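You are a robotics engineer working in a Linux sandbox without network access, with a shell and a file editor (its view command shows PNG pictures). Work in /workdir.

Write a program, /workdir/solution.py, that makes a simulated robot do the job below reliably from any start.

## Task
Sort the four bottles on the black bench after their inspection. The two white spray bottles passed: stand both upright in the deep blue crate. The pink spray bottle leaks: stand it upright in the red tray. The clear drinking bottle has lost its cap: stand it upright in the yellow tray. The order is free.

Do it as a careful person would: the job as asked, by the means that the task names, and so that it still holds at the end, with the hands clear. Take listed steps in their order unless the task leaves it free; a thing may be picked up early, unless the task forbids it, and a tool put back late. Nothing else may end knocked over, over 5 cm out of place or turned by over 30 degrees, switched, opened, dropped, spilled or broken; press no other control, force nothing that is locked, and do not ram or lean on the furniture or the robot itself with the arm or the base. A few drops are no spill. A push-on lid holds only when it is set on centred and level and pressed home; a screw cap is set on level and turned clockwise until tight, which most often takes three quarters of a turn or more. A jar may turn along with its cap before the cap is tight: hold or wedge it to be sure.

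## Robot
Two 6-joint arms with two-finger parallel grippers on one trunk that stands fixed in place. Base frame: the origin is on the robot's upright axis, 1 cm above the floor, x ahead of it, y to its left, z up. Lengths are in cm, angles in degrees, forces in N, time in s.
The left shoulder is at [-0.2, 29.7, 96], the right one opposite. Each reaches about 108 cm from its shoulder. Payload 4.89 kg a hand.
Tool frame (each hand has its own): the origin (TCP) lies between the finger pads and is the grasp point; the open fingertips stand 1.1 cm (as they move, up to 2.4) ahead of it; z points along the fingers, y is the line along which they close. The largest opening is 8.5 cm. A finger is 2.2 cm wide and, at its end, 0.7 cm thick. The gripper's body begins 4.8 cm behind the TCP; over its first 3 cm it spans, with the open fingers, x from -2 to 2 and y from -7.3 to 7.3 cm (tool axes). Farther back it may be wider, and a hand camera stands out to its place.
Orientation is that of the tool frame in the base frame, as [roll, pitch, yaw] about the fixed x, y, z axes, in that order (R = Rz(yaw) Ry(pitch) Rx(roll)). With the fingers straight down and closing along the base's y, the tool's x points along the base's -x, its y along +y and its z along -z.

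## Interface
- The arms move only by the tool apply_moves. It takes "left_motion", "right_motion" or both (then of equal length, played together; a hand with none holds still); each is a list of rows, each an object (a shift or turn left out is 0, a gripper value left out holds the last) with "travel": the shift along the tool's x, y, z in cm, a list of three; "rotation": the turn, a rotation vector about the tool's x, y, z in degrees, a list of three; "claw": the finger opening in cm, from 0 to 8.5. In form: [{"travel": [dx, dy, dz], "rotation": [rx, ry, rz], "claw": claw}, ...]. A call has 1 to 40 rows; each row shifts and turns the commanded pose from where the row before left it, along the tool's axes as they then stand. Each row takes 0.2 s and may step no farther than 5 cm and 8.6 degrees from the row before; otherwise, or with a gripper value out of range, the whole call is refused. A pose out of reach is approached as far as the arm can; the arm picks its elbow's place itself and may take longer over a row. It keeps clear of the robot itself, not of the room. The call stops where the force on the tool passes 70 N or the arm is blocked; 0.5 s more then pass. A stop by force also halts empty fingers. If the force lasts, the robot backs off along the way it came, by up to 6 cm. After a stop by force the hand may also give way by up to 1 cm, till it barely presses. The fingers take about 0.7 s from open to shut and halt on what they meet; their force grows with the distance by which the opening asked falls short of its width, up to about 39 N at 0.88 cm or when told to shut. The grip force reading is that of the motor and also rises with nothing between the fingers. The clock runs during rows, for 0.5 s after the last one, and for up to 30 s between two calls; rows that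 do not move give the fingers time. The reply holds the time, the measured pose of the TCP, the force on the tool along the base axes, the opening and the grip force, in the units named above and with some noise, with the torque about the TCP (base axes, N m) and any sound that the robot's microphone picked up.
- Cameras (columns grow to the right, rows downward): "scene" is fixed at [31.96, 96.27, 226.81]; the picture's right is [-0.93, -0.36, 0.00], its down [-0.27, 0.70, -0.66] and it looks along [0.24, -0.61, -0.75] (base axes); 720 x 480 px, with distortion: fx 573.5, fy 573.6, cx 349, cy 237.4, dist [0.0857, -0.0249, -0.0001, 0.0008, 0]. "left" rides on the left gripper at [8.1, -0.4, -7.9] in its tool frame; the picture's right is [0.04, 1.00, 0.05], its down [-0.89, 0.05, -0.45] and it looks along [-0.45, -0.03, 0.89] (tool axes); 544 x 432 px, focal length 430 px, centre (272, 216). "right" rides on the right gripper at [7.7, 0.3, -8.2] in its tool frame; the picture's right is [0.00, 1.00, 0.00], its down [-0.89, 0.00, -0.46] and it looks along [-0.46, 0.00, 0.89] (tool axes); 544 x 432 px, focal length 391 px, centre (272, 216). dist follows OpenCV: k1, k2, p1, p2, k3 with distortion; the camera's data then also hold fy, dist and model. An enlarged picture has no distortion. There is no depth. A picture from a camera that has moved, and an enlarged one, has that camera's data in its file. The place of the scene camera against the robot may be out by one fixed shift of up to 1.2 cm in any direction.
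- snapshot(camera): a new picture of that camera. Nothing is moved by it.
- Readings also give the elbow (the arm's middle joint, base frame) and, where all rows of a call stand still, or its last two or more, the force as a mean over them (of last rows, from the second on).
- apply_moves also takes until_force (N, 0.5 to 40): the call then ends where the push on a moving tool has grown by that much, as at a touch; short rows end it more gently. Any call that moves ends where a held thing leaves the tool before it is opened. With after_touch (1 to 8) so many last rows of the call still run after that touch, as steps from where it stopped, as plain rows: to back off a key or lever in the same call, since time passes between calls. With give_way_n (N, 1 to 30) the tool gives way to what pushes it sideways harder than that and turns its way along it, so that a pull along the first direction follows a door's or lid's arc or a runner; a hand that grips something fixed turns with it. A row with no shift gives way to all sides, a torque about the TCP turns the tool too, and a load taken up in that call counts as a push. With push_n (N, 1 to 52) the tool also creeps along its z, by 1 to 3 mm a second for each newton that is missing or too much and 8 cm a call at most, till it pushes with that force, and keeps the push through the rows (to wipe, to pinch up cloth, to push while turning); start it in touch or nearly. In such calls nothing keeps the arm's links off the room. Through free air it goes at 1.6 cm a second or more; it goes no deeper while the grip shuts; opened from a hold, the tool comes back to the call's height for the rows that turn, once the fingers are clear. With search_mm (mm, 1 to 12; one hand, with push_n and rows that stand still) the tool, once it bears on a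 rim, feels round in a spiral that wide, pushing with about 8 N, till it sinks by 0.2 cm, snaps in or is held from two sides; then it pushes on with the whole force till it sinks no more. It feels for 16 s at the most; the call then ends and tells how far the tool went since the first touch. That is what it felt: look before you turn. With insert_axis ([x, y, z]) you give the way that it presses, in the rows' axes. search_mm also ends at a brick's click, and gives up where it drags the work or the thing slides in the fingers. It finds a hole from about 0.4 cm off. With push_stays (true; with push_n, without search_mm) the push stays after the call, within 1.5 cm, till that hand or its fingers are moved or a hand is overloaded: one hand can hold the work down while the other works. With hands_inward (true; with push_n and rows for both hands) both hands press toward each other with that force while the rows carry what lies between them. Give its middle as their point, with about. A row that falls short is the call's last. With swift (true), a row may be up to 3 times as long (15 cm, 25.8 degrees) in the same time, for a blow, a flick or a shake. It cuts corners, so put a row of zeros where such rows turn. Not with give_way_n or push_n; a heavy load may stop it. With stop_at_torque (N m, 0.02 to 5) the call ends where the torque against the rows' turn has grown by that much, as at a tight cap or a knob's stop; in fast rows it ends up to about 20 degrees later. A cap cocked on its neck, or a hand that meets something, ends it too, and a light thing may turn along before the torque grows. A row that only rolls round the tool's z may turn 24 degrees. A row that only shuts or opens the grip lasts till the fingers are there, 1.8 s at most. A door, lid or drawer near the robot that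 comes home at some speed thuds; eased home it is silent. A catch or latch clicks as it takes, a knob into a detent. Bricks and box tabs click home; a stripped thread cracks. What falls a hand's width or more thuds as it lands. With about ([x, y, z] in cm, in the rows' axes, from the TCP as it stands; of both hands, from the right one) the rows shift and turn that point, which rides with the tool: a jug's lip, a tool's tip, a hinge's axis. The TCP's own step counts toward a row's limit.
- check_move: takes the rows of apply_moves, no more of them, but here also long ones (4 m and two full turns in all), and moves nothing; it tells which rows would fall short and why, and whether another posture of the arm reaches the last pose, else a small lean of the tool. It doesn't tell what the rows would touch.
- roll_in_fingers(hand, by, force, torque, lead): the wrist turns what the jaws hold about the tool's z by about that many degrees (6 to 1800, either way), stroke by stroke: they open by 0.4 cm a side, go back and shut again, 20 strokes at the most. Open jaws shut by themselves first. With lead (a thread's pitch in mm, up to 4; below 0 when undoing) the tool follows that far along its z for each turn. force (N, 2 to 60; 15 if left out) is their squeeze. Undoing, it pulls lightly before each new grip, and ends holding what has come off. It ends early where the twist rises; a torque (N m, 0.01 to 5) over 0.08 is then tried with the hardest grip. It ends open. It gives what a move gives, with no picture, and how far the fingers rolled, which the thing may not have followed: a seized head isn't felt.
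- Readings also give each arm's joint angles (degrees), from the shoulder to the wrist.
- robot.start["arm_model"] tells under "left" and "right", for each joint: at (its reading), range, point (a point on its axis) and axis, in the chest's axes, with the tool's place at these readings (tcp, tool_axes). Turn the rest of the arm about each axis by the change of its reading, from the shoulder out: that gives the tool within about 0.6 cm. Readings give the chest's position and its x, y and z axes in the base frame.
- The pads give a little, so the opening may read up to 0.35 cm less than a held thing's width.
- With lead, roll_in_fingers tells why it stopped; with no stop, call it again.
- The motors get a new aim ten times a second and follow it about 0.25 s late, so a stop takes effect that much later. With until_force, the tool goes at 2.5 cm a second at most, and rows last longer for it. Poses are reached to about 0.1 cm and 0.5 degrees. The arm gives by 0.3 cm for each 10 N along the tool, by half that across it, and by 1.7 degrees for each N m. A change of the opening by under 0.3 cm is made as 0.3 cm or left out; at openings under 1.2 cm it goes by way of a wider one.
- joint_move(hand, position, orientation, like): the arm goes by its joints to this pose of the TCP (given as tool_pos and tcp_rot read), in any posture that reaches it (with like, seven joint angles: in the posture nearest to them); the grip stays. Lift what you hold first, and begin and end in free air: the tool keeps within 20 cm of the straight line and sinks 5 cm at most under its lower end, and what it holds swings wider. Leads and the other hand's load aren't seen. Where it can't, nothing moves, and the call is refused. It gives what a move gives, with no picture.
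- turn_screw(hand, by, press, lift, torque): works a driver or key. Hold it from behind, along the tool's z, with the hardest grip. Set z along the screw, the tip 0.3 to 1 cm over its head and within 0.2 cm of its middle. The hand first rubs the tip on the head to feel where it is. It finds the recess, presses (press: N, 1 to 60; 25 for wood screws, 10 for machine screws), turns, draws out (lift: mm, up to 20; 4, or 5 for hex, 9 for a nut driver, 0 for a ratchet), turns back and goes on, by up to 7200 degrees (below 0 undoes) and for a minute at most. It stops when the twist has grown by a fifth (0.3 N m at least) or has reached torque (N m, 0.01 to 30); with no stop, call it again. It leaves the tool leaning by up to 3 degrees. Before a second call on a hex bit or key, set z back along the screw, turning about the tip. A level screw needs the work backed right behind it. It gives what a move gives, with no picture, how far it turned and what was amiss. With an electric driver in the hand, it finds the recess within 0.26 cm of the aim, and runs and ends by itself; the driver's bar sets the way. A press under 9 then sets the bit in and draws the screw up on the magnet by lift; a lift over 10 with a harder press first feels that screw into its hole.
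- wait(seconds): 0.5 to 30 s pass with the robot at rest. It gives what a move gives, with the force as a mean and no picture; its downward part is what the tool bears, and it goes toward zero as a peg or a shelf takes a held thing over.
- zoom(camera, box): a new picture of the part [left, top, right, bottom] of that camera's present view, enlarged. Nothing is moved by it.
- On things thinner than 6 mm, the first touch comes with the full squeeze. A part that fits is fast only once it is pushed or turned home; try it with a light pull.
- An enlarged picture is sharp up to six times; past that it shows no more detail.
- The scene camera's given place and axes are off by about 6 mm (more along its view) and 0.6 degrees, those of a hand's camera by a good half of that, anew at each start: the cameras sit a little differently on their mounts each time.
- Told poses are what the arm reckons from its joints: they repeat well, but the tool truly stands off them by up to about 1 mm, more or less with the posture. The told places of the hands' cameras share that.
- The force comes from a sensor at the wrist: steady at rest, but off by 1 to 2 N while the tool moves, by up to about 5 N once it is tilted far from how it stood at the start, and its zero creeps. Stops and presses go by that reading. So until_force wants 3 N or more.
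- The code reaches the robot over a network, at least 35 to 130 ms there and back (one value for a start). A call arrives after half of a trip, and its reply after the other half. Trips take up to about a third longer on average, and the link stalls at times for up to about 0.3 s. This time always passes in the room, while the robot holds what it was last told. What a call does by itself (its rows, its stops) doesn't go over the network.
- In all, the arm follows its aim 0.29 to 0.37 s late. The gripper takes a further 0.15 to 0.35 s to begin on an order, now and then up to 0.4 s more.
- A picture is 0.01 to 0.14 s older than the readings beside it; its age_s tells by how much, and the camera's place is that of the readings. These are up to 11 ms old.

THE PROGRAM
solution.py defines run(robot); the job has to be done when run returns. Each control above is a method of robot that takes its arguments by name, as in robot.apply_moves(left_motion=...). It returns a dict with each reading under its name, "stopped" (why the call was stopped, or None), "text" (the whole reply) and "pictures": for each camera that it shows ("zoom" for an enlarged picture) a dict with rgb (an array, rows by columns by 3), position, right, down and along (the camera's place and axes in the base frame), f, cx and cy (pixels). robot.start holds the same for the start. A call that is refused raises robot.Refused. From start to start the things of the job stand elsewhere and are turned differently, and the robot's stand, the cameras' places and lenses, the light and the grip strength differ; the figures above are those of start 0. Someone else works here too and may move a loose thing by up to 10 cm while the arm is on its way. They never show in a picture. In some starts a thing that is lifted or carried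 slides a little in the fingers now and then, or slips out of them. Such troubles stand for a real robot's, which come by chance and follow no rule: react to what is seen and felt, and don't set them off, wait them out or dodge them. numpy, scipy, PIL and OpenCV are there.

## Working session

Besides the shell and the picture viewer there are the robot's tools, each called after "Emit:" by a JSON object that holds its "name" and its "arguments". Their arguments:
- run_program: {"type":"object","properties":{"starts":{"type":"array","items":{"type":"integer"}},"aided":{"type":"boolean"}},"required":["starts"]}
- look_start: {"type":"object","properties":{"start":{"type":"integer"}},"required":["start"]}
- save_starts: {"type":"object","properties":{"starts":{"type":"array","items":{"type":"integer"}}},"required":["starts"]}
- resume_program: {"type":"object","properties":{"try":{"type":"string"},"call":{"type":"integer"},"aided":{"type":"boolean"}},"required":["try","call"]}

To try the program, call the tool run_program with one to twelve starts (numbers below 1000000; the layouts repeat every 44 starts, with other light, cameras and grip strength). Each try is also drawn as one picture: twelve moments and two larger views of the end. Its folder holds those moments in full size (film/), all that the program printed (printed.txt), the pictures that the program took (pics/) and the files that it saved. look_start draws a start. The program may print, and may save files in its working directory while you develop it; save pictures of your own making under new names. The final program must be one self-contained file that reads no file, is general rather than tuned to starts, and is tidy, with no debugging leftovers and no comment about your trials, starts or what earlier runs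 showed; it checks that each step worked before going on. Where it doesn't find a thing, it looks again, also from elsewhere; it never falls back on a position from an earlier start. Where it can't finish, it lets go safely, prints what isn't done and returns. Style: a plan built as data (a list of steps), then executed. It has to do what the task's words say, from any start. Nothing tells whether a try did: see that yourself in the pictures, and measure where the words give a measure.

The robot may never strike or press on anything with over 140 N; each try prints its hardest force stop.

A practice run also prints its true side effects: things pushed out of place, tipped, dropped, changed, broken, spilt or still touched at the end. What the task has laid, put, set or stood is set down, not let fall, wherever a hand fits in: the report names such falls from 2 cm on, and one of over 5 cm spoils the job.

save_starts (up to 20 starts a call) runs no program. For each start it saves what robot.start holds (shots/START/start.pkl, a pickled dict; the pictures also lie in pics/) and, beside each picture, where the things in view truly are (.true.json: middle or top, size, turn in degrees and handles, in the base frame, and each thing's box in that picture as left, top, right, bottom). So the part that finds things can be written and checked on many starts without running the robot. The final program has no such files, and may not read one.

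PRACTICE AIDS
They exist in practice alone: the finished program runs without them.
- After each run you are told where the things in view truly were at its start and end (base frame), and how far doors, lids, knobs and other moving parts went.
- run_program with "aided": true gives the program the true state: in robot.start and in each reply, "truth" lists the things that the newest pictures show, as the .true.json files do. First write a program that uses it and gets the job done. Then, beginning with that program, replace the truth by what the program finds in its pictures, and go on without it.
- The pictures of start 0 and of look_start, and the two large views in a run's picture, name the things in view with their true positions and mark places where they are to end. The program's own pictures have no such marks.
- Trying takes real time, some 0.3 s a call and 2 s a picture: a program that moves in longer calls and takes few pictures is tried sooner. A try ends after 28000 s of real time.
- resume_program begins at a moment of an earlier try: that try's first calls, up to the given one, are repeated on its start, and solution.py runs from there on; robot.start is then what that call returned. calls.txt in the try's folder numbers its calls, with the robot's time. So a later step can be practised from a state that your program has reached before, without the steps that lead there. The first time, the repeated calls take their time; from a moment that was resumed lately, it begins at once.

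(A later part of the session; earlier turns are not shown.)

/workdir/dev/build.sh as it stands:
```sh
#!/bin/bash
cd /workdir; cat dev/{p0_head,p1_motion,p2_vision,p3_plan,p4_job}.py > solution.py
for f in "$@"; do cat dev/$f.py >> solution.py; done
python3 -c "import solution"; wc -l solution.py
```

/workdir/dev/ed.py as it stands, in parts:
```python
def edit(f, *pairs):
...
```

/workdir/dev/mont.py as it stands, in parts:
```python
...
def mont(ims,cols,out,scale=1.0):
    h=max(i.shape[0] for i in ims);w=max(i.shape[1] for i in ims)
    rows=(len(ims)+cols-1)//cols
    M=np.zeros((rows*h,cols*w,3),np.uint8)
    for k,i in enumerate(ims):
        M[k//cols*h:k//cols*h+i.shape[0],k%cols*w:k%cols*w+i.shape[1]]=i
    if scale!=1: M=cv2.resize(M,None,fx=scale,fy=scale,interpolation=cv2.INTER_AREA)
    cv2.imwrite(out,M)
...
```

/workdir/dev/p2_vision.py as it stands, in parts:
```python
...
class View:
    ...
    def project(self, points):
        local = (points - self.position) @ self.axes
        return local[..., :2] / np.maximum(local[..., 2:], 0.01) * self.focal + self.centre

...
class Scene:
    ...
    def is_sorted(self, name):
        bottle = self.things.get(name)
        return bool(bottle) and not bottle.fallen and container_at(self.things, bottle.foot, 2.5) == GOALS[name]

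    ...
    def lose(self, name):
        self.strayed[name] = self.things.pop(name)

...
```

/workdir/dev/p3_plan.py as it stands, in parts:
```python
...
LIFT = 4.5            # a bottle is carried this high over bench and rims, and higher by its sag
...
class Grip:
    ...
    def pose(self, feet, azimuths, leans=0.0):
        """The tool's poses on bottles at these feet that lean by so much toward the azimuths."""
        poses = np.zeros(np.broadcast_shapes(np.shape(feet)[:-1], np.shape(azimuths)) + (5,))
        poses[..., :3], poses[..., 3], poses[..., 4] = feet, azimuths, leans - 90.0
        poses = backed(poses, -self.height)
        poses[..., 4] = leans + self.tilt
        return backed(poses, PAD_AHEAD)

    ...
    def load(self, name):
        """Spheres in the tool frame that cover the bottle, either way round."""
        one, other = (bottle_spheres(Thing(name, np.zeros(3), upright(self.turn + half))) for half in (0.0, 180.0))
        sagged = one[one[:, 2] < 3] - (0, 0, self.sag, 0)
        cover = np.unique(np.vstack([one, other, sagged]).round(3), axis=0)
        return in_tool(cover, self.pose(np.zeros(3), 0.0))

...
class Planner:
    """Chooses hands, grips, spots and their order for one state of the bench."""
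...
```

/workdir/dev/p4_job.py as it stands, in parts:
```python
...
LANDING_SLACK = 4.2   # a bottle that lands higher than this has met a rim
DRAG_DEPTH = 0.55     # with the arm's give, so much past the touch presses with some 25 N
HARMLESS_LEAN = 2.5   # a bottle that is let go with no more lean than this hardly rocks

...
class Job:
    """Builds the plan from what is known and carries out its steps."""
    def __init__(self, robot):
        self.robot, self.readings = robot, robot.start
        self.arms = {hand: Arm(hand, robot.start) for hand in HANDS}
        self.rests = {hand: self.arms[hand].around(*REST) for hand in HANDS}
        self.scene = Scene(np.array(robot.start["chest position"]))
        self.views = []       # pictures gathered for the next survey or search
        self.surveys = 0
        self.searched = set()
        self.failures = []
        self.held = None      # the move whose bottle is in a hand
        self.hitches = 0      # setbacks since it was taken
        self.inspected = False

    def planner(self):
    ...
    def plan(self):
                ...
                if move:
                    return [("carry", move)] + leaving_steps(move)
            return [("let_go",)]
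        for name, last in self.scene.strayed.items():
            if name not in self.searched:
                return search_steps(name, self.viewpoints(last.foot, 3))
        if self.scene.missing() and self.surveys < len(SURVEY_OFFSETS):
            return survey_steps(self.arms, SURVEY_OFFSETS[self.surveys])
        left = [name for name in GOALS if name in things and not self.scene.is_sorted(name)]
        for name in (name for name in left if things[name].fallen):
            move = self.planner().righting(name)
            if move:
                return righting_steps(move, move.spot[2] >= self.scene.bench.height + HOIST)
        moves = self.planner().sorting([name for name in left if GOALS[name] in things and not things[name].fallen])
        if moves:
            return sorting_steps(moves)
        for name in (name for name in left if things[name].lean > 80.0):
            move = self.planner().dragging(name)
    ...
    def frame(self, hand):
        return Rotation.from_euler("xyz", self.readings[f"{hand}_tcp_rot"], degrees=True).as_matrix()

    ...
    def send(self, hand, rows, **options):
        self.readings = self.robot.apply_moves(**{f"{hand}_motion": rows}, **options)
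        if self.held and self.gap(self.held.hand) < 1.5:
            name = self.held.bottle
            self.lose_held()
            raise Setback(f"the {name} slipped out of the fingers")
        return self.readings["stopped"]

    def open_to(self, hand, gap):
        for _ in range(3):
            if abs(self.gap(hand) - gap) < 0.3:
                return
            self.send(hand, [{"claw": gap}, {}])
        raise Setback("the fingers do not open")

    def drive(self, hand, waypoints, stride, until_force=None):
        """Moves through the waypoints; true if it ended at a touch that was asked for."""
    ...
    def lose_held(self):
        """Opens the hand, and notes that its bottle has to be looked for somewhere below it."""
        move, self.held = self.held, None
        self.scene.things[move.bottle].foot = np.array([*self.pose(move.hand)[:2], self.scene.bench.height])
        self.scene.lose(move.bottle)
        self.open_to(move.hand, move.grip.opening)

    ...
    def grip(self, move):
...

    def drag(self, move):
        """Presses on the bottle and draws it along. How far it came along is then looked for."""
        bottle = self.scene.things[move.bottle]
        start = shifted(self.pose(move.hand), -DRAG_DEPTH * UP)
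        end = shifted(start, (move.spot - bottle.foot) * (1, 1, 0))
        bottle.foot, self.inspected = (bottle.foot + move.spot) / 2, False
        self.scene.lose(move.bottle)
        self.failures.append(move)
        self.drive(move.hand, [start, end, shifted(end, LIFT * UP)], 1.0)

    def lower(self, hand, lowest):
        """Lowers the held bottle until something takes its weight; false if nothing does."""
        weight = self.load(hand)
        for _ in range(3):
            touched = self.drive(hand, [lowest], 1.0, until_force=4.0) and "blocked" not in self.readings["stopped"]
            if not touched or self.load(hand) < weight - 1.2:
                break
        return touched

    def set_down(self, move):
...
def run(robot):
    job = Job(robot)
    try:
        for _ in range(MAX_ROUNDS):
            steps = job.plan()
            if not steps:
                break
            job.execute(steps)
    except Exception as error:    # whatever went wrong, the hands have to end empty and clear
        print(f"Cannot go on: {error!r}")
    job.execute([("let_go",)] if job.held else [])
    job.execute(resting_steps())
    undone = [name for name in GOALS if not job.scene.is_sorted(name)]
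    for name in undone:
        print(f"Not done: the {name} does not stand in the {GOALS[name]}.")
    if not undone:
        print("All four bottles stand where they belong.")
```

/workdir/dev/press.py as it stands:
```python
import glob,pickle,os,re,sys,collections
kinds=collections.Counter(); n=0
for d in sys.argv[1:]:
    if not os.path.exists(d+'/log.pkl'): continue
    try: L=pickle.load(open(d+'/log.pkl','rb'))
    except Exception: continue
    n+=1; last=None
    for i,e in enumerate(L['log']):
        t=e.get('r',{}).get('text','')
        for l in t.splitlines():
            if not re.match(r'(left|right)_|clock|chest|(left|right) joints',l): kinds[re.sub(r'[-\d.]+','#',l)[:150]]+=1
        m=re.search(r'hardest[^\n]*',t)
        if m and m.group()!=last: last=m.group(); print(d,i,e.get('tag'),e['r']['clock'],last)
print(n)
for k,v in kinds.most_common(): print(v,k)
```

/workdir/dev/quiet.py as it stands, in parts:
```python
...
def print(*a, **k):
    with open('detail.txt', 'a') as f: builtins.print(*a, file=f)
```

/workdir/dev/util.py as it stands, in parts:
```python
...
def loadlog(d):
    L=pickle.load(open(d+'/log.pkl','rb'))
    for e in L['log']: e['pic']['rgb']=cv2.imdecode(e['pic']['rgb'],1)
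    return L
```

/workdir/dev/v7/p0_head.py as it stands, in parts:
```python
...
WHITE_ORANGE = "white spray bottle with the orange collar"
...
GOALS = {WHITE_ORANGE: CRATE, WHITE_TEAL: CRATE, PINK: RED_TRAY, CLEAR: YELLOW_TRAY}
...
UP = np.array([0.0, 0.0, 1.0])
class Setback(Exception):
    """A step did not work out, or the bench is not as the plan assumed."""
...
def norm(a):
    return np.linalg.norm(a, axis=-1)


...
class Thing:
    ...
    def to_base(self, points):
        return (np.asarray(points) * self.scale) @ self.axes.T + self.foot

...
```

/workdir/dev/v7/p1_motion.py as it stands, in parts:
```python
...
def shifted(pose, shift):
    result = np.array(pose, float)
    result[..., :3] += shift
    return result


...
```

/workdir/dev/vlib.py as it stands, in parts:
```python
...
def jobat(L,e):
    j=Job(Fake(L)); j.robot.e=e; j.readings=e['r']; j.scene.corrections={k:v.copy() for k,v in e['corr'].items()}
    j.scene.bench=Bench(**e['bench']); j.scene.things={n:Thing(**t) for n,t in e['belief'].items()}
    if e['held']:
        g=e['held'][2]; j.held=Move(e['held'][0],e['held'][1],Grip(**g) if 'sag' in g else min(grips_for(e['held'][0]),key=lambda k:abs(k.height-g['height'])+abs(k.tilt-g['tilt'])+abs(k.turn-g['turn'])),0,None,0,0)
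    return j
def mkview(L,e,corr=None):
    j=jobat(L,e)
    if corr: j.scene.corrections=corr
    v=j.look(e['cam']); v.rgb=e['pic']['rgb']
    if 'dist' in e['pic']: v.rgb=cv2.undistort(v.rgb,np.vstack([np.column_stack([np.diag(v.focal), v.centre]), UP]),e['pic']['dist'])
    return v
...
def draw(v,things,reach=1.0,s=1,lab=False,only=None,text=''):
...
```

Emit:
{"name": "resume_program", "arguments": {"try": "036_start153", "call": 99}}

```text
start 153: the program ran to its end; ended at 1157 s after 432 calls; force stops 0; side effects: none; picture: runs/040_start153/film.png
truly, at the start (base frame, cm): spray bottle middle [60.3, -16.2, 111.0], turned -166.0 degrees; parts tray middle [54.9, 2.0, 100.2], turned -6.0 degrees; spray bottle middle [62.2, -45.6, 111.0], turned 101.0 degrees; grey tote middle [53.1, 37.1, 106.2], turned 83.0 degrees; spray bottle middle [73.1, 1.3, 111.0], turned 13.0 degrees; water bottle middle [75.0, -25.1, 108.1], turned -25.0 degrees; parts tray middle [85.1, -61.3, 100.2], turned -52.0 degrees; spray bottle trigger middle [63.9, -15.4, 120.0], turned to -0.0 degrees (shut 0.0, open 20.0); second spray bottle trigger middle [62.9, -49.2, 120.0], turned to -0.0 degrees (shut 0.0, open 20.0); tool holder middle [48.9, -52.9, 105.1], turned -67.0 degrees; third spray bottle trigger middle [69.6, 0.5, 120.0], turned to -0.0 degrees (shut 0.0, open 20.0); tool holder middle [49.5, -62.6, 105.3], turned -139.0 degrees
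truly, at the end (base frame, cm): spray bottle middle [55.0, 2.0, 111.4], turned 166.0 degrees; parts tray middle [54.9, 2.0, 100.2], turned -6.0 degrees; spray bottle middle [59.8, 42.5, 111.4], turned 77.0 degrees; grey tote middle [53.1, 37.1, 106.2], turned 83.0 degrees; spray bottle middle [52.2, 31.1, 111.4], turned 11.0 degrees; water bottle middle [84.0, -60.0, 108.5], turned -54.0 degrees; parts tray middle [85.1, -61.5, 100.2], turned -52.0 degrees; third spray bottle trigger middle [48.6, 30.4, 120.4], turned to -0.0 degrees (shut 0.0, open 20.0); second spray bottle trigger middle [59.0, 38.9, 120.4], turned to -0.0 degrees (shut 0.0, open 20.0)
truly, parts that move: spray bottle trigger turns from 0 (shut) to 20 (open) degrees: -0 at the start, -0 to -0 on the way, -0 at the end; second spray bottle trigger turns from 0 (shut) to 20 (open) degrees: -0 at the start, -0 to -0 on the way, -0 at the end; third spray bottle trigger turns from 0 (shut) to 20 (open) degrees: -0 at the start, -0 to -0 on the way, -0 at the end
Setback in step 'lift': the white spray bottle with the orange collar slipped out of the fingers
Setback in step 'approach': there is no free way
All four bottles stand where they belong.
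```

Emit:
{"name": "resume_program", "arguments": {"try": "036_start150", "call": 155}}

```text
start 150: the program ran to its end; ended at 851 s after 271 calls; force stops 0; side effects: none; picture: runs/041_start150/film.png
truly, at the start (base frame, cm): spray bottle middle [62.4, -22.0, 110.6], turned 54.0 degrees; parts tray middle [83.5, -34.5, 99.9], turned 96.0 degrees; spray bottle middle [77.1, -6.1, 110.6], turned -30.0 degrees; grey tote middle [64.0, 41.0, 106.4], turned -159.0 degrees; spray bottle middle [42.8, -18.4, 110.6], turned 14.0 degrees; water bottle middle [97.6, 10.0, 107.8], turned 17.0 degrees; parts tray middle [51.0, 1.5, 99.9], turned 107.0 degrees; third spray bottle trigger middle [39.3, -19.3, 119.6], turned to -0.0 degrees (shut 0.0, open 20.0); spray bottle trigger middle [60.2, -25.0, 119.6], turned to -0.0 degrees (shut 0.0, open 20.0)
truly, at the end (base frame, cm): spray bottle middle [83.3, -34.7, 111.0], turned 59.0 degrees; parts tray middle [83.5, -34.5, 99.9], turned 95.0 degrees; spray bottle middle [75.8, 38.9, 111.0], turned 40.0 degrees; grey tote middle [64.0, 41.0, 106.4], turned -159.0 degrees; spray bottle middle [59.7, 33.2, 111.0], turned 50.0 degrees; water bottle middle [51.8, -0.4, 108.2], turned 2.0 degrees; parts tray middle [51.0, 1.5, 99.9], turned 107.0 degrees; third spray bottle trigger middle [57.4, 30.4, 120.1], turned to -0.0 degrees (shut 0.0, open 20.0); tool holder middle [40.6, -57.5, 105.0], turned -45.0 degrees
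truly, parts that move: third spray bottle trigger turns from 0 (shut) to 20 (open) degrees: -0 at the start, -0 to -0 on the way, -0 at the end; spray bottle trigger turns from 0 (shut) to 20 (open) degrees: -0 at the start, -0 to -0 on the way, -0 at the end; second spray bottle trigger turns from 0 (shut) to 20 (open) degrees: -0 at the start, -0 to -0 on the way, -0 at the end
Setback in step 'carry': the white spray bottle with the orange collar slipped out of the fingers
Setback in step 'swing': the white spray bottle with the orange collar slipped out of the fingers
All four bottles stand where they belong.
```

```bash
cd /workdir; for d in 040_start153 041_start150; do grep -v -E "^plan|^   (approach|grip|lift|carry|set_down|straighten|release|confirm|align)" runs/$d/detail.txt | sed "s/('white spray bottle with the orange collar',)//; s/array//" | cut -c1-130; echo; done; python3 dev/press.py runs/040_start153 runs/041_start150 | cut -c1-100
```

```text
survey () 285.6 cpu 6.9 missing [] [('w-or', ([ 65.9, -42.2, 100.6]), 84, -16)]
pink right h19.1 turn90 tilt23 az 103>75 [55.  2. 98.] cost 3.6 lean 0.0
w-or right h2.0 turn0 tilt70 az -135>-135 [ 59. -30. 101.] cost 11.3 lean 0.0
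   touch 347.2 pic 32 gap 3.01 F [-0.1, 0.2, -0.7] h 6.9 
   drag 353.3 pic 32 gap 3.01 F [-0.5, -0.2, -2.4] h 10.9 
search  377.1 cpu 1.1 missing [] [('w-or', ([ 65.9, -42.2, 100.6]), 84, -16)]
w-or right h2.0 turn0 tilt85 az -150>-150 [ 69. -39. 101.] cost 7.1 lean 0.0
   touch 394.4 pic 38 gap 2.94 F [-0.5, 0.2, 0.3] h 6.7 
   drag 398.5 pic 38 gap 2.94 F [-0.2, -0.2, -1.5] h 10.7 
search  421.9 cpu 1.1 missing [] [('w-or', ([ 66.4, -41.2, 101.3]), 88, -19)]
w-or right h2.0 turn0 tilt55 az -120>-120 [ 55. -22. 101.] cost 13.9 lean 0.0
   touch 436.2 pic 44 gap 3.04 F [-0.6, -0.6, -1.0] h 7.3 
   drag 444.0 pic 44 gap 3.04 F [-0.8, -0.8, -2.8] h 11.3 
search  467.2 cpu 1.0 missing [] [('w-or', ([ 66.4, -41.1, 101.4]), 88, -19)]
w-or right h2.0 turn0 tilt45 az -120>-120 [ 68. -38. 101.] cost 9.9 lean 0.0
   touch 481.8 pic 50 gap 3.04 F [-1.1, -0.9, -1.3] h 7.5 
   drag 485.9 pic 50 gap 3.04 F [-1.0, -1.1, -3.4] h 11.4 
search  509.4 cpu 1.0 missing [] [('w-or', ([ 66.4, -41.2, 101.3]), 88, -19)]
w-or right h2.0 turn0 tilt70 az -135>-135 [ 70. -40. 101.] cost 10.0 lean 0.0
   touch 523.6 pic 56 gap 2.94 F [-0.6, -0.3, -0.5] h 7.3 
   drag 527.7 pic 56 gap 3.01 F [-0.3, -0.5, -2.0] h 11.2 
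search  552.7 cpu 1.0 missing [] [('w-or', ([ 66.4, -41.2, 101.4]), 88, -19)]
w-or right h2.0 turn0 tilt85 az -150>-150 [ 45. -36. 101.] cost 16.8 lean 0.0
   touch 568.2 pic 62 gap 3.01 F [-0.4, 0.0, 0.6] h 7.4 
   drag 576.1 pic 62 gap 3.01 F [-0.1, -0.6, -0.9] h 11.3 
search  599.8 cpu 0.9 missing [] [('w-or', ([ 66. , -42.2, 100.6]), 84, -15)]
w-or right h2.0 turn0 tilt55 az -120>-120 [ 55. -23. 101.] cost 23.4 lean 0.0
   touch 613.7 pic 68 gap 3.04 F [-0.9, -0.9, -1.6] h 7.0 
   drag 621.4 pic 68 gap 3.04 F [-0.3, -1.6, -2.9] h 10.8 
search  644.6 cpu 1.1 missing [] [('w-or', ([ 66. , -42.2, 100.6]), 84, -16)]
w-or right h2.0 turn0 tilt45 az -120>-120 [ 68. -35. 101.] cost 20.7 lean 0.0
   touch 657.5 pic 74 gap 2.94 F [-1.2, -0.9, -1.3] h 7.0 
   drag 662.2 pic 74 gap 2.94 F [-0.8, -1.1, -3.4] h 10.9 
search  685.3 cpu 1.0 missing [] [('w-or', ([ 66.4, -41.2, 101.3]), 88, -19)]
w-or right h2.0 turn0 tilt35 az -120>-120 [ 45. -35. 101.] cost 20.0 lean 0.0
   touch 697.0 pic 80 gap 3.04 F [-1.7, -0.7, -1.7] h 7.5 
   drag 705.0 pic 80 gap 3.04 F [-1.1, -1.1, -3.4] h 11.4 
search  728.4 cpu 1.0 missing [] [('w-or', ([ 66. , -42.1, 100.6]), 84, -15)]
w-or right h2.0 turn0 tilt35 az -60>-60 [ 70. -41. 101.] cost 20.3 lean 0.0
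   touch 740.7 pic 86 gap 2.94 F [-0.2, -3.9, -0.4] h 6.6 
   drag 744.8 pic 86 gap 2.94 F [-0.1, -4.2, -1.9] h 10.6 
search  767.0 cpu 1.1 missing [] [('w-or', ([ 68.1, -43.4, 100.5]), 91, -9)]
w-or right h2.0 turn0 tilt70 az -60>-60 [ 72. -42. 100.] cost 9.6 lean 0.0
   touch 779.6 pic 92 gap 3.04 F [0.6, -1.6, 1.5] h 5.6 
   drag 783.7 pic 92 gap 3.04 F [0.7, -2.2, -1.7] h 9.6 
search  806.8 cpu 1.0 missing [] [('w-or', ([ 71.4, -42.6, 100.5]), 91, -9)]
w-or right h19.1 turn90 tilt-10 az -9>20 [ 57. -43. 100.] cost 9.4 lean 90.0
   swing 830.7 pic 99 gap 3.04 F [1.4, -0.6, -3.9] h -15.2 
w-or right h19.1 turn90 tilt10 az 20>-9 [ 64. -43.  98.] cost 6.0 lean 0.0
   swing 867.9 pic 104 gap 3.04 F [-1.4, -2.9, -6.3] h 0.7 
w-or right h19.1 turn90 tilt16 az -6>0 [ 65. -25.  98.] cost 1.2 lean 0.0
w-or left h19.1 turn90 tilt30 az 0>-30 [60. 43. 98.] cost 5.3 lean 0.0
search  955.7 cpu 1.0 missing [] [('w-or', ([ 69.8, -32.2, 100.5]), 91, 8)]
w-or right h19.1 turn90 tilt-25 az 7>7 [ 56. -32. 100.] cost 8.5 lean 90.0
   swing 979.3 pic 128 gap 3.04 F [0.8, -1.7, -3.8] h -15.4 
w-or right h19.1 turn90 tilt10 az 7>-22 [ 56. -32.  98.] cost 5.7 lean 0.0
   swing 1018.6 pic 133 gap 3.04 F [-1.4, -4.3, -7.0] h 0.7 
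w-or right h19.1 turn90 tilt16 az -18>0 [ 65. -25.  98.] cost 1.3 lean 0.0
w-or left h19.1 turn90 tilt30 az 0>-30 [60. 43. 98.] cost 5.8 lean 0.0
w-or left h19.1 turn90 tilt37 az 13>-15 [60. 43. 98.] cost 8.2 lean 0.0

survey () 352.3 cpu 4.6 missing ['clear'] [('w-or', ([ 62.6, -39.1, 100. ]), 91, 174)]
survey () 423.5 cpu 7.0 missing [] [('w-or', ([ 62.5, -39. , 100. ]), 91, 175)]
w-or right h19.1 turn90 tilt160 az -5>294 [ 63. -32.  97.] cost 6.5 lean 0.0
   swing 462.4 pic 34 gap 3.03 F [1.6, 1.1, -7.2] h 0.8 
w-or right h19.1 turn90 tilt30 az 114>0 [ 65. -30.  97.] cost 2.3 lean 0.0
w-or left h19.1 turn90 tilt30 az 0>-45 [76. 39. 97.] cost 6.8 lean 0.0
search  571.6 cpu 0.9 missing [] [('w-or', ([ 73.4, -16.6, 100. ]), 91, -4)]
w-or right h2.0 turn0 tilt70 az -75>-75 [ 60. -13. 100.] cost 2.6 lean 0.0
   touch 586.9 pic 59 gap 3.0 F [-0.6, -0.5, 1.8] h 5.6 
   drag 593.2 pic 59 gap 3.0 F [-0.1, -0.2, -0.4] h 9.6 
search  615.8 cpu 0.9 missing [] [('w-or', ([ 61. , -12.9, 100. ]), 91, -4)]
w-or right h19.1 turn90 tilt-25 az -4>25 [ 51. -23. 100.] cost 8.8 lean 90.0
   swing 639.0 pic 66 gap 3.03 F [1.3, 0.5, -3.2] h -15.5 
w-or right h19.1 turn90 tilt20 az 24>-5 [ 51. -23.  97.] cost 5.8 lean 0.0
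   swing 669.4 pic 71 gap 4.68 F [0.2, 0.6, -0.1] h -9.4 
search  693.7 cpu 0.9 missing [] [('w-or', ([ 52.6, -23.9, 100. ]), 90, 22)]
w-or right h19.1 turn90 tilt10 az 22>-7 [ 53. -24.  97.] cost 5.8 lean 0.0
   swing 723.9 pic 78 gap 3.03 F [3.2, -2.0, -6.8] h 0.7 
w-or right h19.1 turn90 tilt23 az -2>-15 [ 65. -35.  97.] cost 1.5 lean 0.0
w-or left h19.1 turn90 tilt30 az -15>-45 [76. 39. 97.] cost 7.4 lean 0.0

2
24 stopped in row # (right hand): the force on the tool changed by as much as was asked; the command
6 stopped in row # (left hand): the force on the tool changed by as much as was asked; the commanded
```

```bash
cd /workdir; grep -E " (347|779)\.[0-9] s" runs/040_start153/calls.txt; head -2 runs/040_start153/calls.txt; python3 - <<'E'
exec(open('/workdir/dev/vlib.py').read())
L=loadlog('runs/040_start153'); G=L['log']; ims=[]
for i in (30,36,85,84):
    e=G[i]; j=jobat(L,e); b=j.scene.things[WHITE_ORANGE]; print(e['cam'],e['tag'],b.axes[2])
    if e['cam']!='scene': ims.append(draw(mkview(L,e),j.scene.things,only=WHITE_ORANGE))
    else:
        v=mkview(L,e); c=v.project(b.to_base([0,0,13])).astype(int); ims.append(cv2.resize(np.ascontiguousarray(v.rgb[c[1]-43:c[1]+43,c[0]-54:c[0]+54,::-1]),(544,432),interpolation=cv2.INTER_CUBIC))
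mont(ims,4,'/tmp/v.png',0.75)
E
```

```text
170 347.2 s apply_moves
340 779.6 s apply_moves
1 2.3 s apply_moves
2 5.2 s apply_moves
right touch [ 0.18 -0.98  0.11]
right touch [ 0.17 -0.98  0.11]
scene touch [ 0.15 -0.98  0.11]
right touch [ 0.15 -0.98  0.11]
```

View /tmp/v.png

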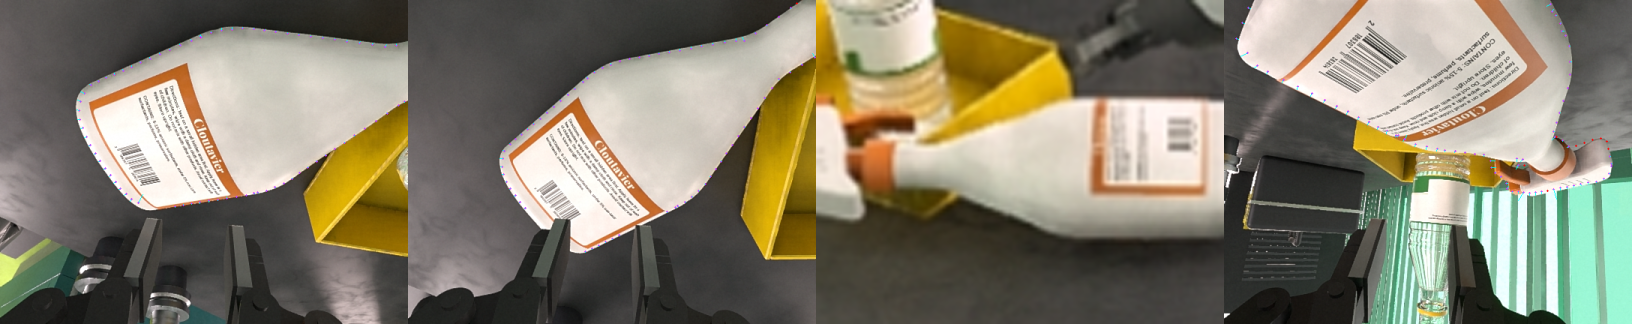

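```bash
cd /workdir; cat > dev/x7.py <<'E'


def run(robot):
    import pickle
    robot_start = {**pickle.load(open('/workdir/runs/025_start97/log.pkl', 'rb'))['start'], **robot.start}
    class R:
        start = robot_start; Refused = robot.Refused
        def __getattr__(s, k): return getattr(robot, k)
    j = Job(R()); h = 'right'
    def say(t): print(t, j.pose(h)[:3].round(2), j.readings[h + '_wrist_force'])
    say('touch'); p = j.pose(h)
    j.drive(h, [shifted(p, -0.55 * UP)], 1.0); say('press')
    j.send(h, [{}, {}]); say('still')
    def rel(v): j.send(h, [{'travel': (j.frame(h).T @ np.array(v, float)).tolist()}, {}, {}]); say(v)
    rel([0, 0, -0.05]); rel([0, 0, -0.3])
    for _ in range(4): rel([0.8, 0.8, 0])
    rel([0, 0, 4])
E
dev/build.sh x7
```

```text
1910 solution.py
```

Emit:
{"name": "resume_program", "arguments": {"try": "040_start153", "call": 170}}

```text
start 153: the program ran to its end; ended at 354 s after 9 calls; force stops 0; side effects: spray cleaner tipped; spray cleaner tipped; tote s16 was pushed out of place; spray cleaner is still touched; spray cleaner was dropped, not set down; spray bottle was let fall 9 cm into its place; picture: runs/042_start153/film.png
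truly, at the start (base frame, cm): spray bottle middle [60.3, -16.2, 111.0], turned -166.0 degrees; parts tray middle [54.9, 2.0, 100.2], turned -6.0 degrees; spray bottle middle [62.2, -45.6, 111.0], turned 101.0 degrees; grey tote middle [53.1, 37.1, 106.2], turned 83.0 degrees; spray bottle middle [73.1, 1.3, 111.0], turned 13.0 degrees; water bottle middle [75.0, -25.1, 108.1], turned -25.0 degrees; parts tray middle [85.1, -61.3, 100.2], turned -52.0 degrees; spray bottle trigger middle [63.9, -15.4, 120.0], turned to -0.0 degrees (shut 0.0, open 20.0); second spray bottle trigger middle [62.9, -49.2, 120.0], turned to -0.0 degrees (shut 0.0, open 20.0); tool holder middle [48.9, -52.9, 105.1], turned -67.0 degrees; third spray bottle trigger middle [69.6, 0.5, 120.0], turned to -0.0 degrees (shut 0.0, open 20.0); tool holder middle [49.5, -62.6, 105.3], turned -139.0 degrees
truly, at the end (base frame, cm): spray bottle middle [82.4, -27.5, 107.6], turned -45.0 degrees; parts tray middle [84.3, -19.9, 100.2], turned -42.0 degrees; spray bottle middle [78.7, -46.0, 102.1], turned 73.0 degrees; grey tote middle [53.1, 37.1, 106.2], turned 83.0 degrees; spray bottle middle [52.2, 31.1, 111.4], turned 11.0 degrees; water bottle middle [84.0, -60.0, 108.5], turned -54.0 degrees; parts tray middle [85.0, -61.5, 100.2], turned -52.0 degrees; spray bottle trigger middle [74.6, -30.2, 112.8], turned to -0.0 degrees (shut 0.0, open 20.0); second spray bottle trigger middle [86.3, -51.9, 103.8], turned to -0.0 degrees (shut 0.0, open 20.0); tool holder middle [48.9, -52.9, 105.1], turned -67.0 degrees; third spray bottle trigger middle [48.6, 30.4, 120.4], turned to -0.0 degrees (shut 0.0, open 20.0); tool holder middle [49.5, -62.6, 105.3], turned -139.0 degrees
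truly, parts that move: spray bottle trigger turns from 0 (shut) to 20 (open) degrees: -0 at the start, -0 to -0 on the way, -0 at the end; second spray bottle trigger turns from 0 (shut) to 20 (open) degrees: -0 at the start, -0 to -0 on the way, -0 at the end; third spray bottle trigger turns from 0 (shut) to 20 (open) degrees: -0 at the start, -0 to -0 on the way, -0 at the end
touch [ 75.17 -35.09 110.4 ] [-1.2, 0.6, -5.2]
press [ 75.16 -35.01 110.05] [0.7, 2.4, 0.0]
still [ 75.16 -35.01 110.05] [0.7, 2.4, -0.1]
[0, 0, -0.05] [ 75.16 -35.01 110.04] [0.5, 2.5, -0.5]
[0, 0, -0.3] [ 75.25 -35.08 109.74] [0.3, 2.6, 0.3]
[0.8, 0.8, 0] [ 75.97 -34.36 109.5 ] [-1.9, -1.1, -4.1]
[0.8, 0.8, 0] [ 76.7  -33.51 109.51] [-1.9, -1.5, -4.7]
[0.8, 0.8, 0] [ 77.55 -32.75 109.51] [-1.6, -1.5, -5.2]
[0.8, 0.8, 0] [ 78.37 -31.93 109.57] [-2.1, -1.9, -4.1]
[0, 0, 4] [ 78.33 -31.99 113.41] [0.2, 1.3, -6.1]
```

```bash
cd /workdir; cat > dev/x7.py <<'E'


class _Done(BaseException): pass
def _drag(j, move):
    h = move.hand
    def say(t): print(t, j.pose(h)[:3].round(2), j.readings[h + '_wrist_force'])
    say('touch'); p = j.pose(h)
    j.drive(h, [shifted(p, -0.55 * UP)], 1.0); say('press')
    j.send(h, [{}, {}]); say('still')
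    def rel(v): j.send(h, [{'travel': (j.frame(h).T @ np.array(v, float)).tolist()}, {}, {}]); say(v)
    rel([0, 0, -0.05]); rel([0, 0, -0.3])
    for _ in range(4): rel([0.8, 0.8, 0])
    rel([0, 0, 4]); raise _Done
Job.drag = _drag
Planner.sorting = lambda s, n: []
_r = run
def run(robot):
    import pickle
    robot_start = {**pickle.load(open('/workdir/runs/025_start97/log.pkl', 'rb'))['start'], **robot.start}
    class R:
        start = robot_start; Refused = robot.Refused
        def __getattr__(s, k): return getattr(robot, k)
    try: _r(R())
    except _Done: pass
E
dev/build.sh x7
```

```text
1917 solution.py
```

Emit:
{"name": "resume_program", "arguments": {"try": "036_start153", "call": 99}}

```text
start 153: the program ran to its end; ended at 320 s after 60 calls; force stops 0; side effects: spray cleaner tipped; spray cleaner was dropped, not set down; spray bottle was let fall 9 cm into its place; picture: runs/043_start153/film.png
truly, at the start (base frame, cm): spray bottle middle [60.3, -16.2, 111.0], turned -166.0 degrees; parts tray middle [54.9, 2.0, 100.2], turned -6.0 degrees; spray bottle middle [62.2, -45.6, 111.0], turned 101.0 degrees; grey tote middle [53.1, 37.1, 106.2], turned 83.0 degrees; spray bottle middle [73.1, 1.3, 111.0], turned 13.0 degrees; water bottle middle [75.0, -25.1, 108.1], turned -25.0 degrees; parts tray middle [85.1, -61.3, 100.2], turned -52.0 degrees; spray bottle trigger middle [63.9, -15.4, 120.0], turned to -0.0 degrees (shut 0.0, open 20.0); second spray bottle trigger middle [62.9, -49.2, 120.0], turned to -0.0 degrees (shut 0.0, open 20.0); tool holder middle [48.9, -52.9, 105.1], turned -67.0 degrees; third spray bottle trigger middle [69.6, 0.5, 120.0], turned to -0.0 degrees (shut 0.0, open 20.0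); tool holder middle [49.5, -62.6, 105.3], turned -139.0 degrees
truly, at the end (base frame, cm): spray bottle middle [60.3, -16.2, 111.0], turned -166.0 degrees; parts tray middle [54.9, 2.0, 100.2], turned -6.0 degrees; spray bottle middle [79.0, -45.6, 101.8], turned 70.0 degrees; grey tote middle [53.1, 37.1, 106.2], turned 83.0 degrees; spray bottle middle [52.2, 31.1, 111.4], turned 11.0 degrees; water bottle middle [84.0, -60.0, 108.5], turned -54.0 degrees; parts tray middle [85.0, -61.5, 100.2], turned -52.0 degrees; second spray bottle trigger middle [86.5, -51.6, 103.9], turned to -0.0 degrees (shut 0.0, open 20.0); spray bottle trigger middle [63.9, -15.4, 120.0], turned to -0.0 degrees (shut 0.0, open 20.0); tool holder middle [48.9, -52.9, 105.1], turned -67.0 degrees; tool holder middle [49.5, -62.6, 105.3], turned -139.0 degrees; third spray bottle trigger middle [48.6, 30.4, 120.4], turned to -0.0 degrees (shut 0.0, open 20.0); tool holder middle [55.9, -72.9, 105.5], turned -127.0 degrees
truly, parts that move: spray bottle trigger turns from 0 (shut) to 20 (open) degrees: -0 at the start, -0 to -0 on the way, -0 at the end; second spray bottle trigger turns from 0 (shut) to 20 (open) degrees: -0 at the start, -0 to -0 on the way, -0 at the end; third spray bottle trigger turns from 0 (shut) to 20 (open) degrees: -0 at the start, -0 to -0 on the way, -0 at the end
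touch [ 72.7  -43.76 107.05] [-0.9, 0.3, -0.8]
press [ 72.72 -43.8  107.03] [-1.5, -0.7, 8.1]
still [ 72.72 -43.8  107.03] [-1.4, -0.6, 8.3]
[0, 0, -0.05] [ 72.75 -43.84 106.99] [-1.2, -0.9, 10.3]
[0, 0, -0.3] [ 72.72 -43.8  106.98] [-2.3, -2.7, 14.5]
[0.8, 0.8, 0] [ 73.65 -43.01 107.  ] [2.2, -3.0, 15.7]
[0.8, 0.8, 0] [ 74.34 -42.27 106.47] [0.1, -1.9, 5.8]
[0.8, 0.8, 0] [ 75.07 -41.33 106.29] [-1.3, -0.1, 2.4]
[0.8, 0.8, 0] [ 75.91 -40.53 106.12] [-0.6, -0.4, -1.7]
[0, 0, 4] [ 75.94 -40.58 110.17] [-0.3, 0.2, -2.0]
```

```bash
cd /workdir; python3 - <<'E'
exec(open('/workdir/dev/ed.py').read())
edit('p4_job.py',
('DRAG_DEPTH = 0.55','HARMLESS_LEAN'),
'''DRAG_PRESS = 25.0
ARM_GIVE = 0.025      # about so much deeper the hand has to aim for each newton
''',
('    def drag(self, move):','    def lower(self'),
'''    def drag(self, move):
        """Draws the bottle along bit by bit under an even press. How far it came along is then looked for."""
        def nudge(shift, rows=1):
            return self.send(move.hand, [{"travel": (shift / rows @ self.frame(move.hand)).tolist()}] * rows)

        bottle = self.scene.things[move.bottle]
        way = (move.spot - bottle.foot) * (1, 1, 0)
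        bottle.foot, self.inspected = bottle.foot + way / 2, False
        self.scene.lose(move.bottle)
        self.failures.append(move)
        bits, unpressed, depth = int(np.ceil(norm(way) / 1.2)), self.load(move.hand), 0.0
        for part in [0.0, 0.0] + [1.0 / bits] * bits:
            deeper = ARM_GIVE * (DRAG_PRESS - unpressed + self.load(move.hand))
            depth += deeper
            if nudge(part * way - deeper * UP) or depth > 3.5:
                break
        nudge((depth + LIFT) * UP, rows=5)

''',
'''        self.failures = []
        self.held = None ''','''        self.failures = []
        self.dropped = set()  # bottles that have slipped out and were not set down since
        self.held = None ''',
'''        left = [name for name in GOALS if name in things and not self.scene.is_sorted(name)]
''','''        left = [name for name in GOALS if name in things and (name in self.dropped or not self.scene.is_sorted(name))]
''',
'''            self.lose_held()
            raise Setback(f"the {name} slipped''','''            self.dropped.add(name)
            self.lose_held()
            raise Setback(f"the {name} slipped''',
'''        self.held = None
        self.open_to(move.hand, move.grip.opening)
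        start =''','''        self.held = None
        self.dropped.discard(move.bottle)
        self.open_to(move.hand, move.grip.opening)
        start =''',
'''    if not undone:
''','''    for name in job.dropped.difference(undone):
        print(f"Not done properly: the {name} fell into the {GOALS[name]} and could not be set down anew.")
    if not undone and not job.dropped:
''')
E
dev/build.sh hook; awk 'length>120' dev/p[0-4]_*.py | wc -l; for d in 027_start97 028_start9; do grep -E "survey|touch|search" runs/$d/detail.txt | head -4 | sed "s/('white spray bottle with the orange collar',)//; s/array//" | cut -c1-130; done; grep -E " 11[3-6]\.[0-9] s" runs/025_start97/calls.txt;  grep -E " 23[0-3]\.[0-9] s" runs/011_start9/calls.txt
```

```text
1959 solution.py
0
survey () 366.9 cpu 10.5 missing [] [('w-or', ([ 81. ,   5.2, 100.9]), 91, 19)]
   touch 391.2 pic 24 gap 3.0 F [0.7, 0.8, 2.2] h 5.9 
search  422.6 cpu 1.2 missing [] [('w-or', ([ 78.8, -18.3, 101. ]), 91, 59)]
   touch 439.6 pic 30 gap 3.05 F [-0.9, 0.1, 2.2] h 5.9 
survey () 68.2 cpu 8.2 missing [] []
search  201.7 cpu 1.1 missing [] [('w-or', ([ 62.1,  40.5, 101.5]), 91, -5)]
   touch 316.1 pic 57 gap 3.05 F [0.6, -1.5, 1.7] h 5.9 off [-2.3 -6.1 -6.1] tilt 91 h -0.1
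search  340.5 cpu 1.1 missing [] [('w-or', ([ 60.8,  43.8, 101.6]), 91, -6)]
55 113.7 s apply_moves
56 115.4 s apply_moves
106 230.6 s apply_moves
107 232.5 s apply_moves
```

Emit:
{"name": "resume_program", "arguments": {"try": "036_start153", "call": 99}}

```text
start 153: the program ran to its end; ended at 1074 s after 439 calls; force stops 0; side effects: none; picture: runs/044_start153/film.png
truly, at the start (base frame, cm): spray bottle middle [60.3, -16.2, 111.0], turned -166.0 degrees; parts tray middle [54.9, 2.0, 100.2], turned -6.0 degrees; spray bottle middle [62.2, -45.6, 111.0], turned 101.0 degrees; grey tote middle [53.1, 37.1, 106.2], turned 83.0 degrees; spray bottle middle [73.1, 1.3, 111.0], turned 13.0 degrees; water bottle middle [75.0, -25.1, 108.1], turned -25.0 degrees; parts tray middle [85.1, -61.3, 100.2], turned -52.0 degrees; spray bottle trigger middle [63.9, -15.4, 120.0], turned to -0.0 degrees (shut 0.0, open 20.0); second spray bottle trigger middle [62.9, -49.2, 120.0], turned to -0.0 degrees (shut 0.0, open 20.0); tool holder middle [48.9, -52.9, 105.1], turned -67.0 degrees; third spray bottle trigger middle [69.6, 0.5, 120.0], turned to -0.0 degrees (shut 0.0, open 20.0); tool holder middle [49.5, -62.6, 105.3], turned -139.0 degrees
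truly, at the end (base frame, cm): spray bottle middle [54.8, 1.7, 111.4], turned 171.0 degrees; parts tray middle [54.9, 2.0, 100.2], turned -6.0 degrees; spray bottle middle [59.5, 42.6, 111.4], turned 56.0 degrees; grey tote middle [53.1, 37.1, 106.2], turned 83.0 degrees; spray bottle middle [52.2, 31.1, 111.4], turned 11.0 degrees; water bottle middle [84.0, -60.0, 108.5], turned -54.0 degrees; parts tray middle [85.0, -61.5, 100.2], turned -52.0 degrees; second spray bottle trigger middle [57.5, 39.6, 120.4], turned to -0.0 degrees (shut 0.0, open 20.0); third spray bottle trigger middle [48.6, 30.4, 120.4], turned to -0.0 degrees (shut 0.0, open 20.0)
truly, parts that move: spray bottle trigger turns from 0 (shut) to 20 (open) degrees: -0 at the start, -0 to -0 on the way, -0 at the end; second spray bottle trigger turns from 0 (shut) to 20 (open) degrees: -0 at the start, -0 to -0 on the way, -0 at the end; third spray bottle trigger turns from 0 (shut) to 20 (open) degrees: -0 at the start, -0 to -0 on the way, -0 at the end
Setback in step 'carry': the white spray bottle with the orange collar slipped out of the fingers
Setback in step 'swing': the white spray bottle with the orange collar slipped out of the fingers
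Setback in step 'carry': the white spray bottle with the orange collar slipped out of the fingers
Setback in step 'swing': the white spray bottle with the orange collar slipped out of the fingers
All four bottles stand where they belong.
```

```bash
cd /workdir; grep -v -E "^plan|^   (approach|grip|lift|carry|set_down|straighten|release|confirm|align|swing)" runs/044_start153/detail.txt | sed "s/('white spray bottle with the orange collar',)//; s/array//; s/cpu.*missing//" | cut -c1-100 | head -24; python3 dev/press.py runs/044_start153 | cut -c1-100
```

```text
survey () 285.8  [] [('w-or', ([ 65.9, -42.2, 100.5]), 84, -16)]
pink right h19.1 turn90 tilt23 az 103>75 [55.  2. 98.] cost 3.6 lean 0.0
w-or right h2.0 turn0 tilt70 az -135>-135 [ 59. -30. 101.] cost 11.3 lean 0.0
   touch 351.2 pic 34 gap 3.04 F [-0.9, 0.0, -0.8] h 6.9 
   drag 362.9 pic 34 gap 3.04 F [-0.5, -0.3, -2.3] h 11.6 
search  386.7  [] [('w-or', ([ 66.2, -41.2, 101.3]), 88, -19)]
w-or right h2.0 turn0 tilt85 az -150>-150 [ 69. -38. 101.] cost 6.6 lean 0.0
   touch 403.3 pic 40 gap 3.04 F [-0.8, -0.4, 0.4] h 7.4 
   drag 411.9 pic 40 gap 3.04 F [-0.3, -0.2, -1.2] h 11.9 
search  435.7  [] [('w-or', ([ 66.4, -41.1, 101.3]), 88, -16)]
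w-or right h2.0 turn0 tilt55 az -120>-120 [ 67. -37. 101.] cost 8.6 lean 0.0
   touch 449.1 pic 46 gap 3.01 F [-1.2, -0.3, -1.2] h 7.3 
   drag 456.2 pic 46 gap 3.01 F [-0.7, -1.3, -3.1] h 11.9 
search  479.4  [] [('w-or', ([ 66.5, -41.2, 101.3]), 88, -16)]
w-or right h2.0 turn0 tilt45 az -120>-120 [ 57. -31. 101.] cost 14.6 lean 0.0
   touch 493.2 pic 52 gap 3.04 F [-1.6, -0.7, -1.5] h 7.5 
   drag 504.9 pic 52 gap 3.04 F [-0.6, -1.2, -3.4] h 12.1 
search  528.5  [] [('w-or', ([ 66.1, -41.3, 101.3]), 88, -15)]
w-or right h2.0 turn0 tilt85 az -60>-60 [ 73. -41. 101.] cost 6.6 lean 0.0
   touch 542.0 pic 58 gap 2.94 F [0.0, -0.7, 0.4] h 7.4 
   drag 552.0 pic 58 gap 3.04 F [0.0, -0.9, -1.3] h 11.9 
search  575.0  [] [('w-or', ([ 71.8, -42.1, 100.5]), 91, -11)]
w-or right h19.1 turn90 tilt-10 az -10>19 [ 58. -42. 100.] cost 9.5 lean 90.0
w-or right h19.1 turn90 tilt10 az 18>18 [ 63. -37.  97.] cost 5.9 lean 0.0
1
12 stopped in row # (right hand): the force on the tool changed by as much as was asked; the command
4 stopped in row # (left hand): the force on the tool changed by as much as was asked; the commanded
```

Emit:
{"name": "resume_program", "arguments": {"try": "025_start97", "call": 56}}

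```text
start 97: the program ran to its end; ended at 558 s after 236 calls; force stops 0; side effects: spray cleaner tipped; picture: runs/045_start97/film.png
truly, at the start (base frame, cm): spray bottle middle [47.0, -26.7, 111.7], turned 137.0 degrees; parts tray middle [64.5, 5.6, 101.0], turned 104.0 degrees; spray bottle middle [80.3, 8.3, 111.7], turned 125.0 degrees; grey tote middle [76.9, 35.7, 107.4], turned -4.0 degrees; spray bottle middle [53.3, -19.4, 111.7], turned -161.0 degrees; water bottle middle [97.1, -2.3, 108.9], turned -113.0 degrees; parts tray middle [72.3, -40.3, 101.0], turned 90.0 degrees; spray bottle trigger middle [49.7, -29.2, 120.7], turned to -0.0 degrees (shut 0.0, open 20.0); third spray bottle trigger middle [56.7, -18.2, 120.7], turned to -0.0 degrees (shut 0.0, open 20.0)
truly, at the end (base frame, cm): spray bottle middle [63.8, 5.8, 112.1], turned -90.0 degrees; parts tray middle [64.5, 5.6, 101.0], turned 104.0 degrees; spray bottle middle [89.0, 4.3, 101.0], turned 109.0 degrees; grey tote middle [76.9, 36.3, 107.4], turned -3.0 degrees; spray bottle middle [76.7, 28.8, 112.1], turned -146.0 degrees; water bottle middle [72.0, -40.2, 109.3], turned -116.0 degrees; parts tray middle [72.3, -40.3, 101.0], turned 90.0 degrees
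truly, parts that move: spray bottle trigger turns from 0 (shut) to 20 (open) degrees: -0 at the start, -0 to -0 on the way, -0 at the end; third spray bottle trigger turns from 0 (shut) to 20 (open) degrees: -0 at the start, -0 to -0 on the way, -0 at the end; second spray bottle trigger turns from 0 (shut) to 20 (open) degrees: -0 at the start, -0 to -0 on the way, -0 at the end
Not done: the white spray bottle with the orange collar does not stand in the blue crate.
```

```bash
cd /workdir; for d in 045_start97 027_start97; do grep -E "^w-or|^s|drag" runs/$d/detail.txt | sed "s/('white spray bottle with the orange collar',)//; s/array//; s/cpu.*missing//" | cut -c1-100 | head -16; echo; done
```

```text
survey () 185.0  [] [('w-or', ([ 81. ,   5.2, 100.9]), 91, 19)]
w-or right h2.0 turn0 tilt55 az 60>60 [ 76.   0. 101.] cost 6.2 lean 0.0
   drag 365.6 pic 50 gap 3.0 F [0.5, 0.8, 0.5] h 8.4 
search  390.9  [] [('w-or', ([ 76.1,   0.2, 101. ]), 91, 19)]
survey () 452.4  [] [('w-or', ([7.610e+01, 1.000e-01, 1.008e+02]), 91, 19)]
survey () 525.6  [] [('w-or', ([7.610e+01, 1.000e-01, 1.008e+02]), 91, 19)]

survey () 366.9  [] [('w-or', ([ 81. ,   5.2, 100.9]), 91, 19)]
w-or right h2.0 turn0 tilt55 az 45>45 [ 75. -16. 101.] cost 5.4 lean 0.0
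   drag 399.1 pic 24 gap 3.0 F [0.6, 1.4, -0.7] h 9.9 
search  422.6  [] [('w-or', ([ 78.8, -18.3, 101. ]), 91, 59)]
w-or right h2.0 turn0 tilt70 az -30>-30 [ 72. -20. 101.] cost 2.6 lean 0.0
   drag 444.4 pic 30 gap 2.97 F [-0.6, -0.1, -0.2] h 9.8 
search  468.3  [] [('w-or', ([ 72.9, -18.9, 101. ]), 91, 56)]
w-or right h19.1 turn90 tilt-10 az 56>-3 [ 51. -19. 101.] cost 10.4 lean 90.0
w-or right h19.1 turn90 tilt20 az -3>-3 [ 51. -19.  98.] cost 5.3 lean 0.0
w-or right h19.1 turn90 tilt16 az -3>-15 [ 65. -20.  98.] cost 1.4 lean 0.0
search  585.2  [] [('w-or', ([ 61.3, -14.2,  97.9]), 0, 16)]
w-or left h19.1 turn90 tilt30 az 11>-30 [89. 36. 98.] cost 8.0 lean 0.0
```

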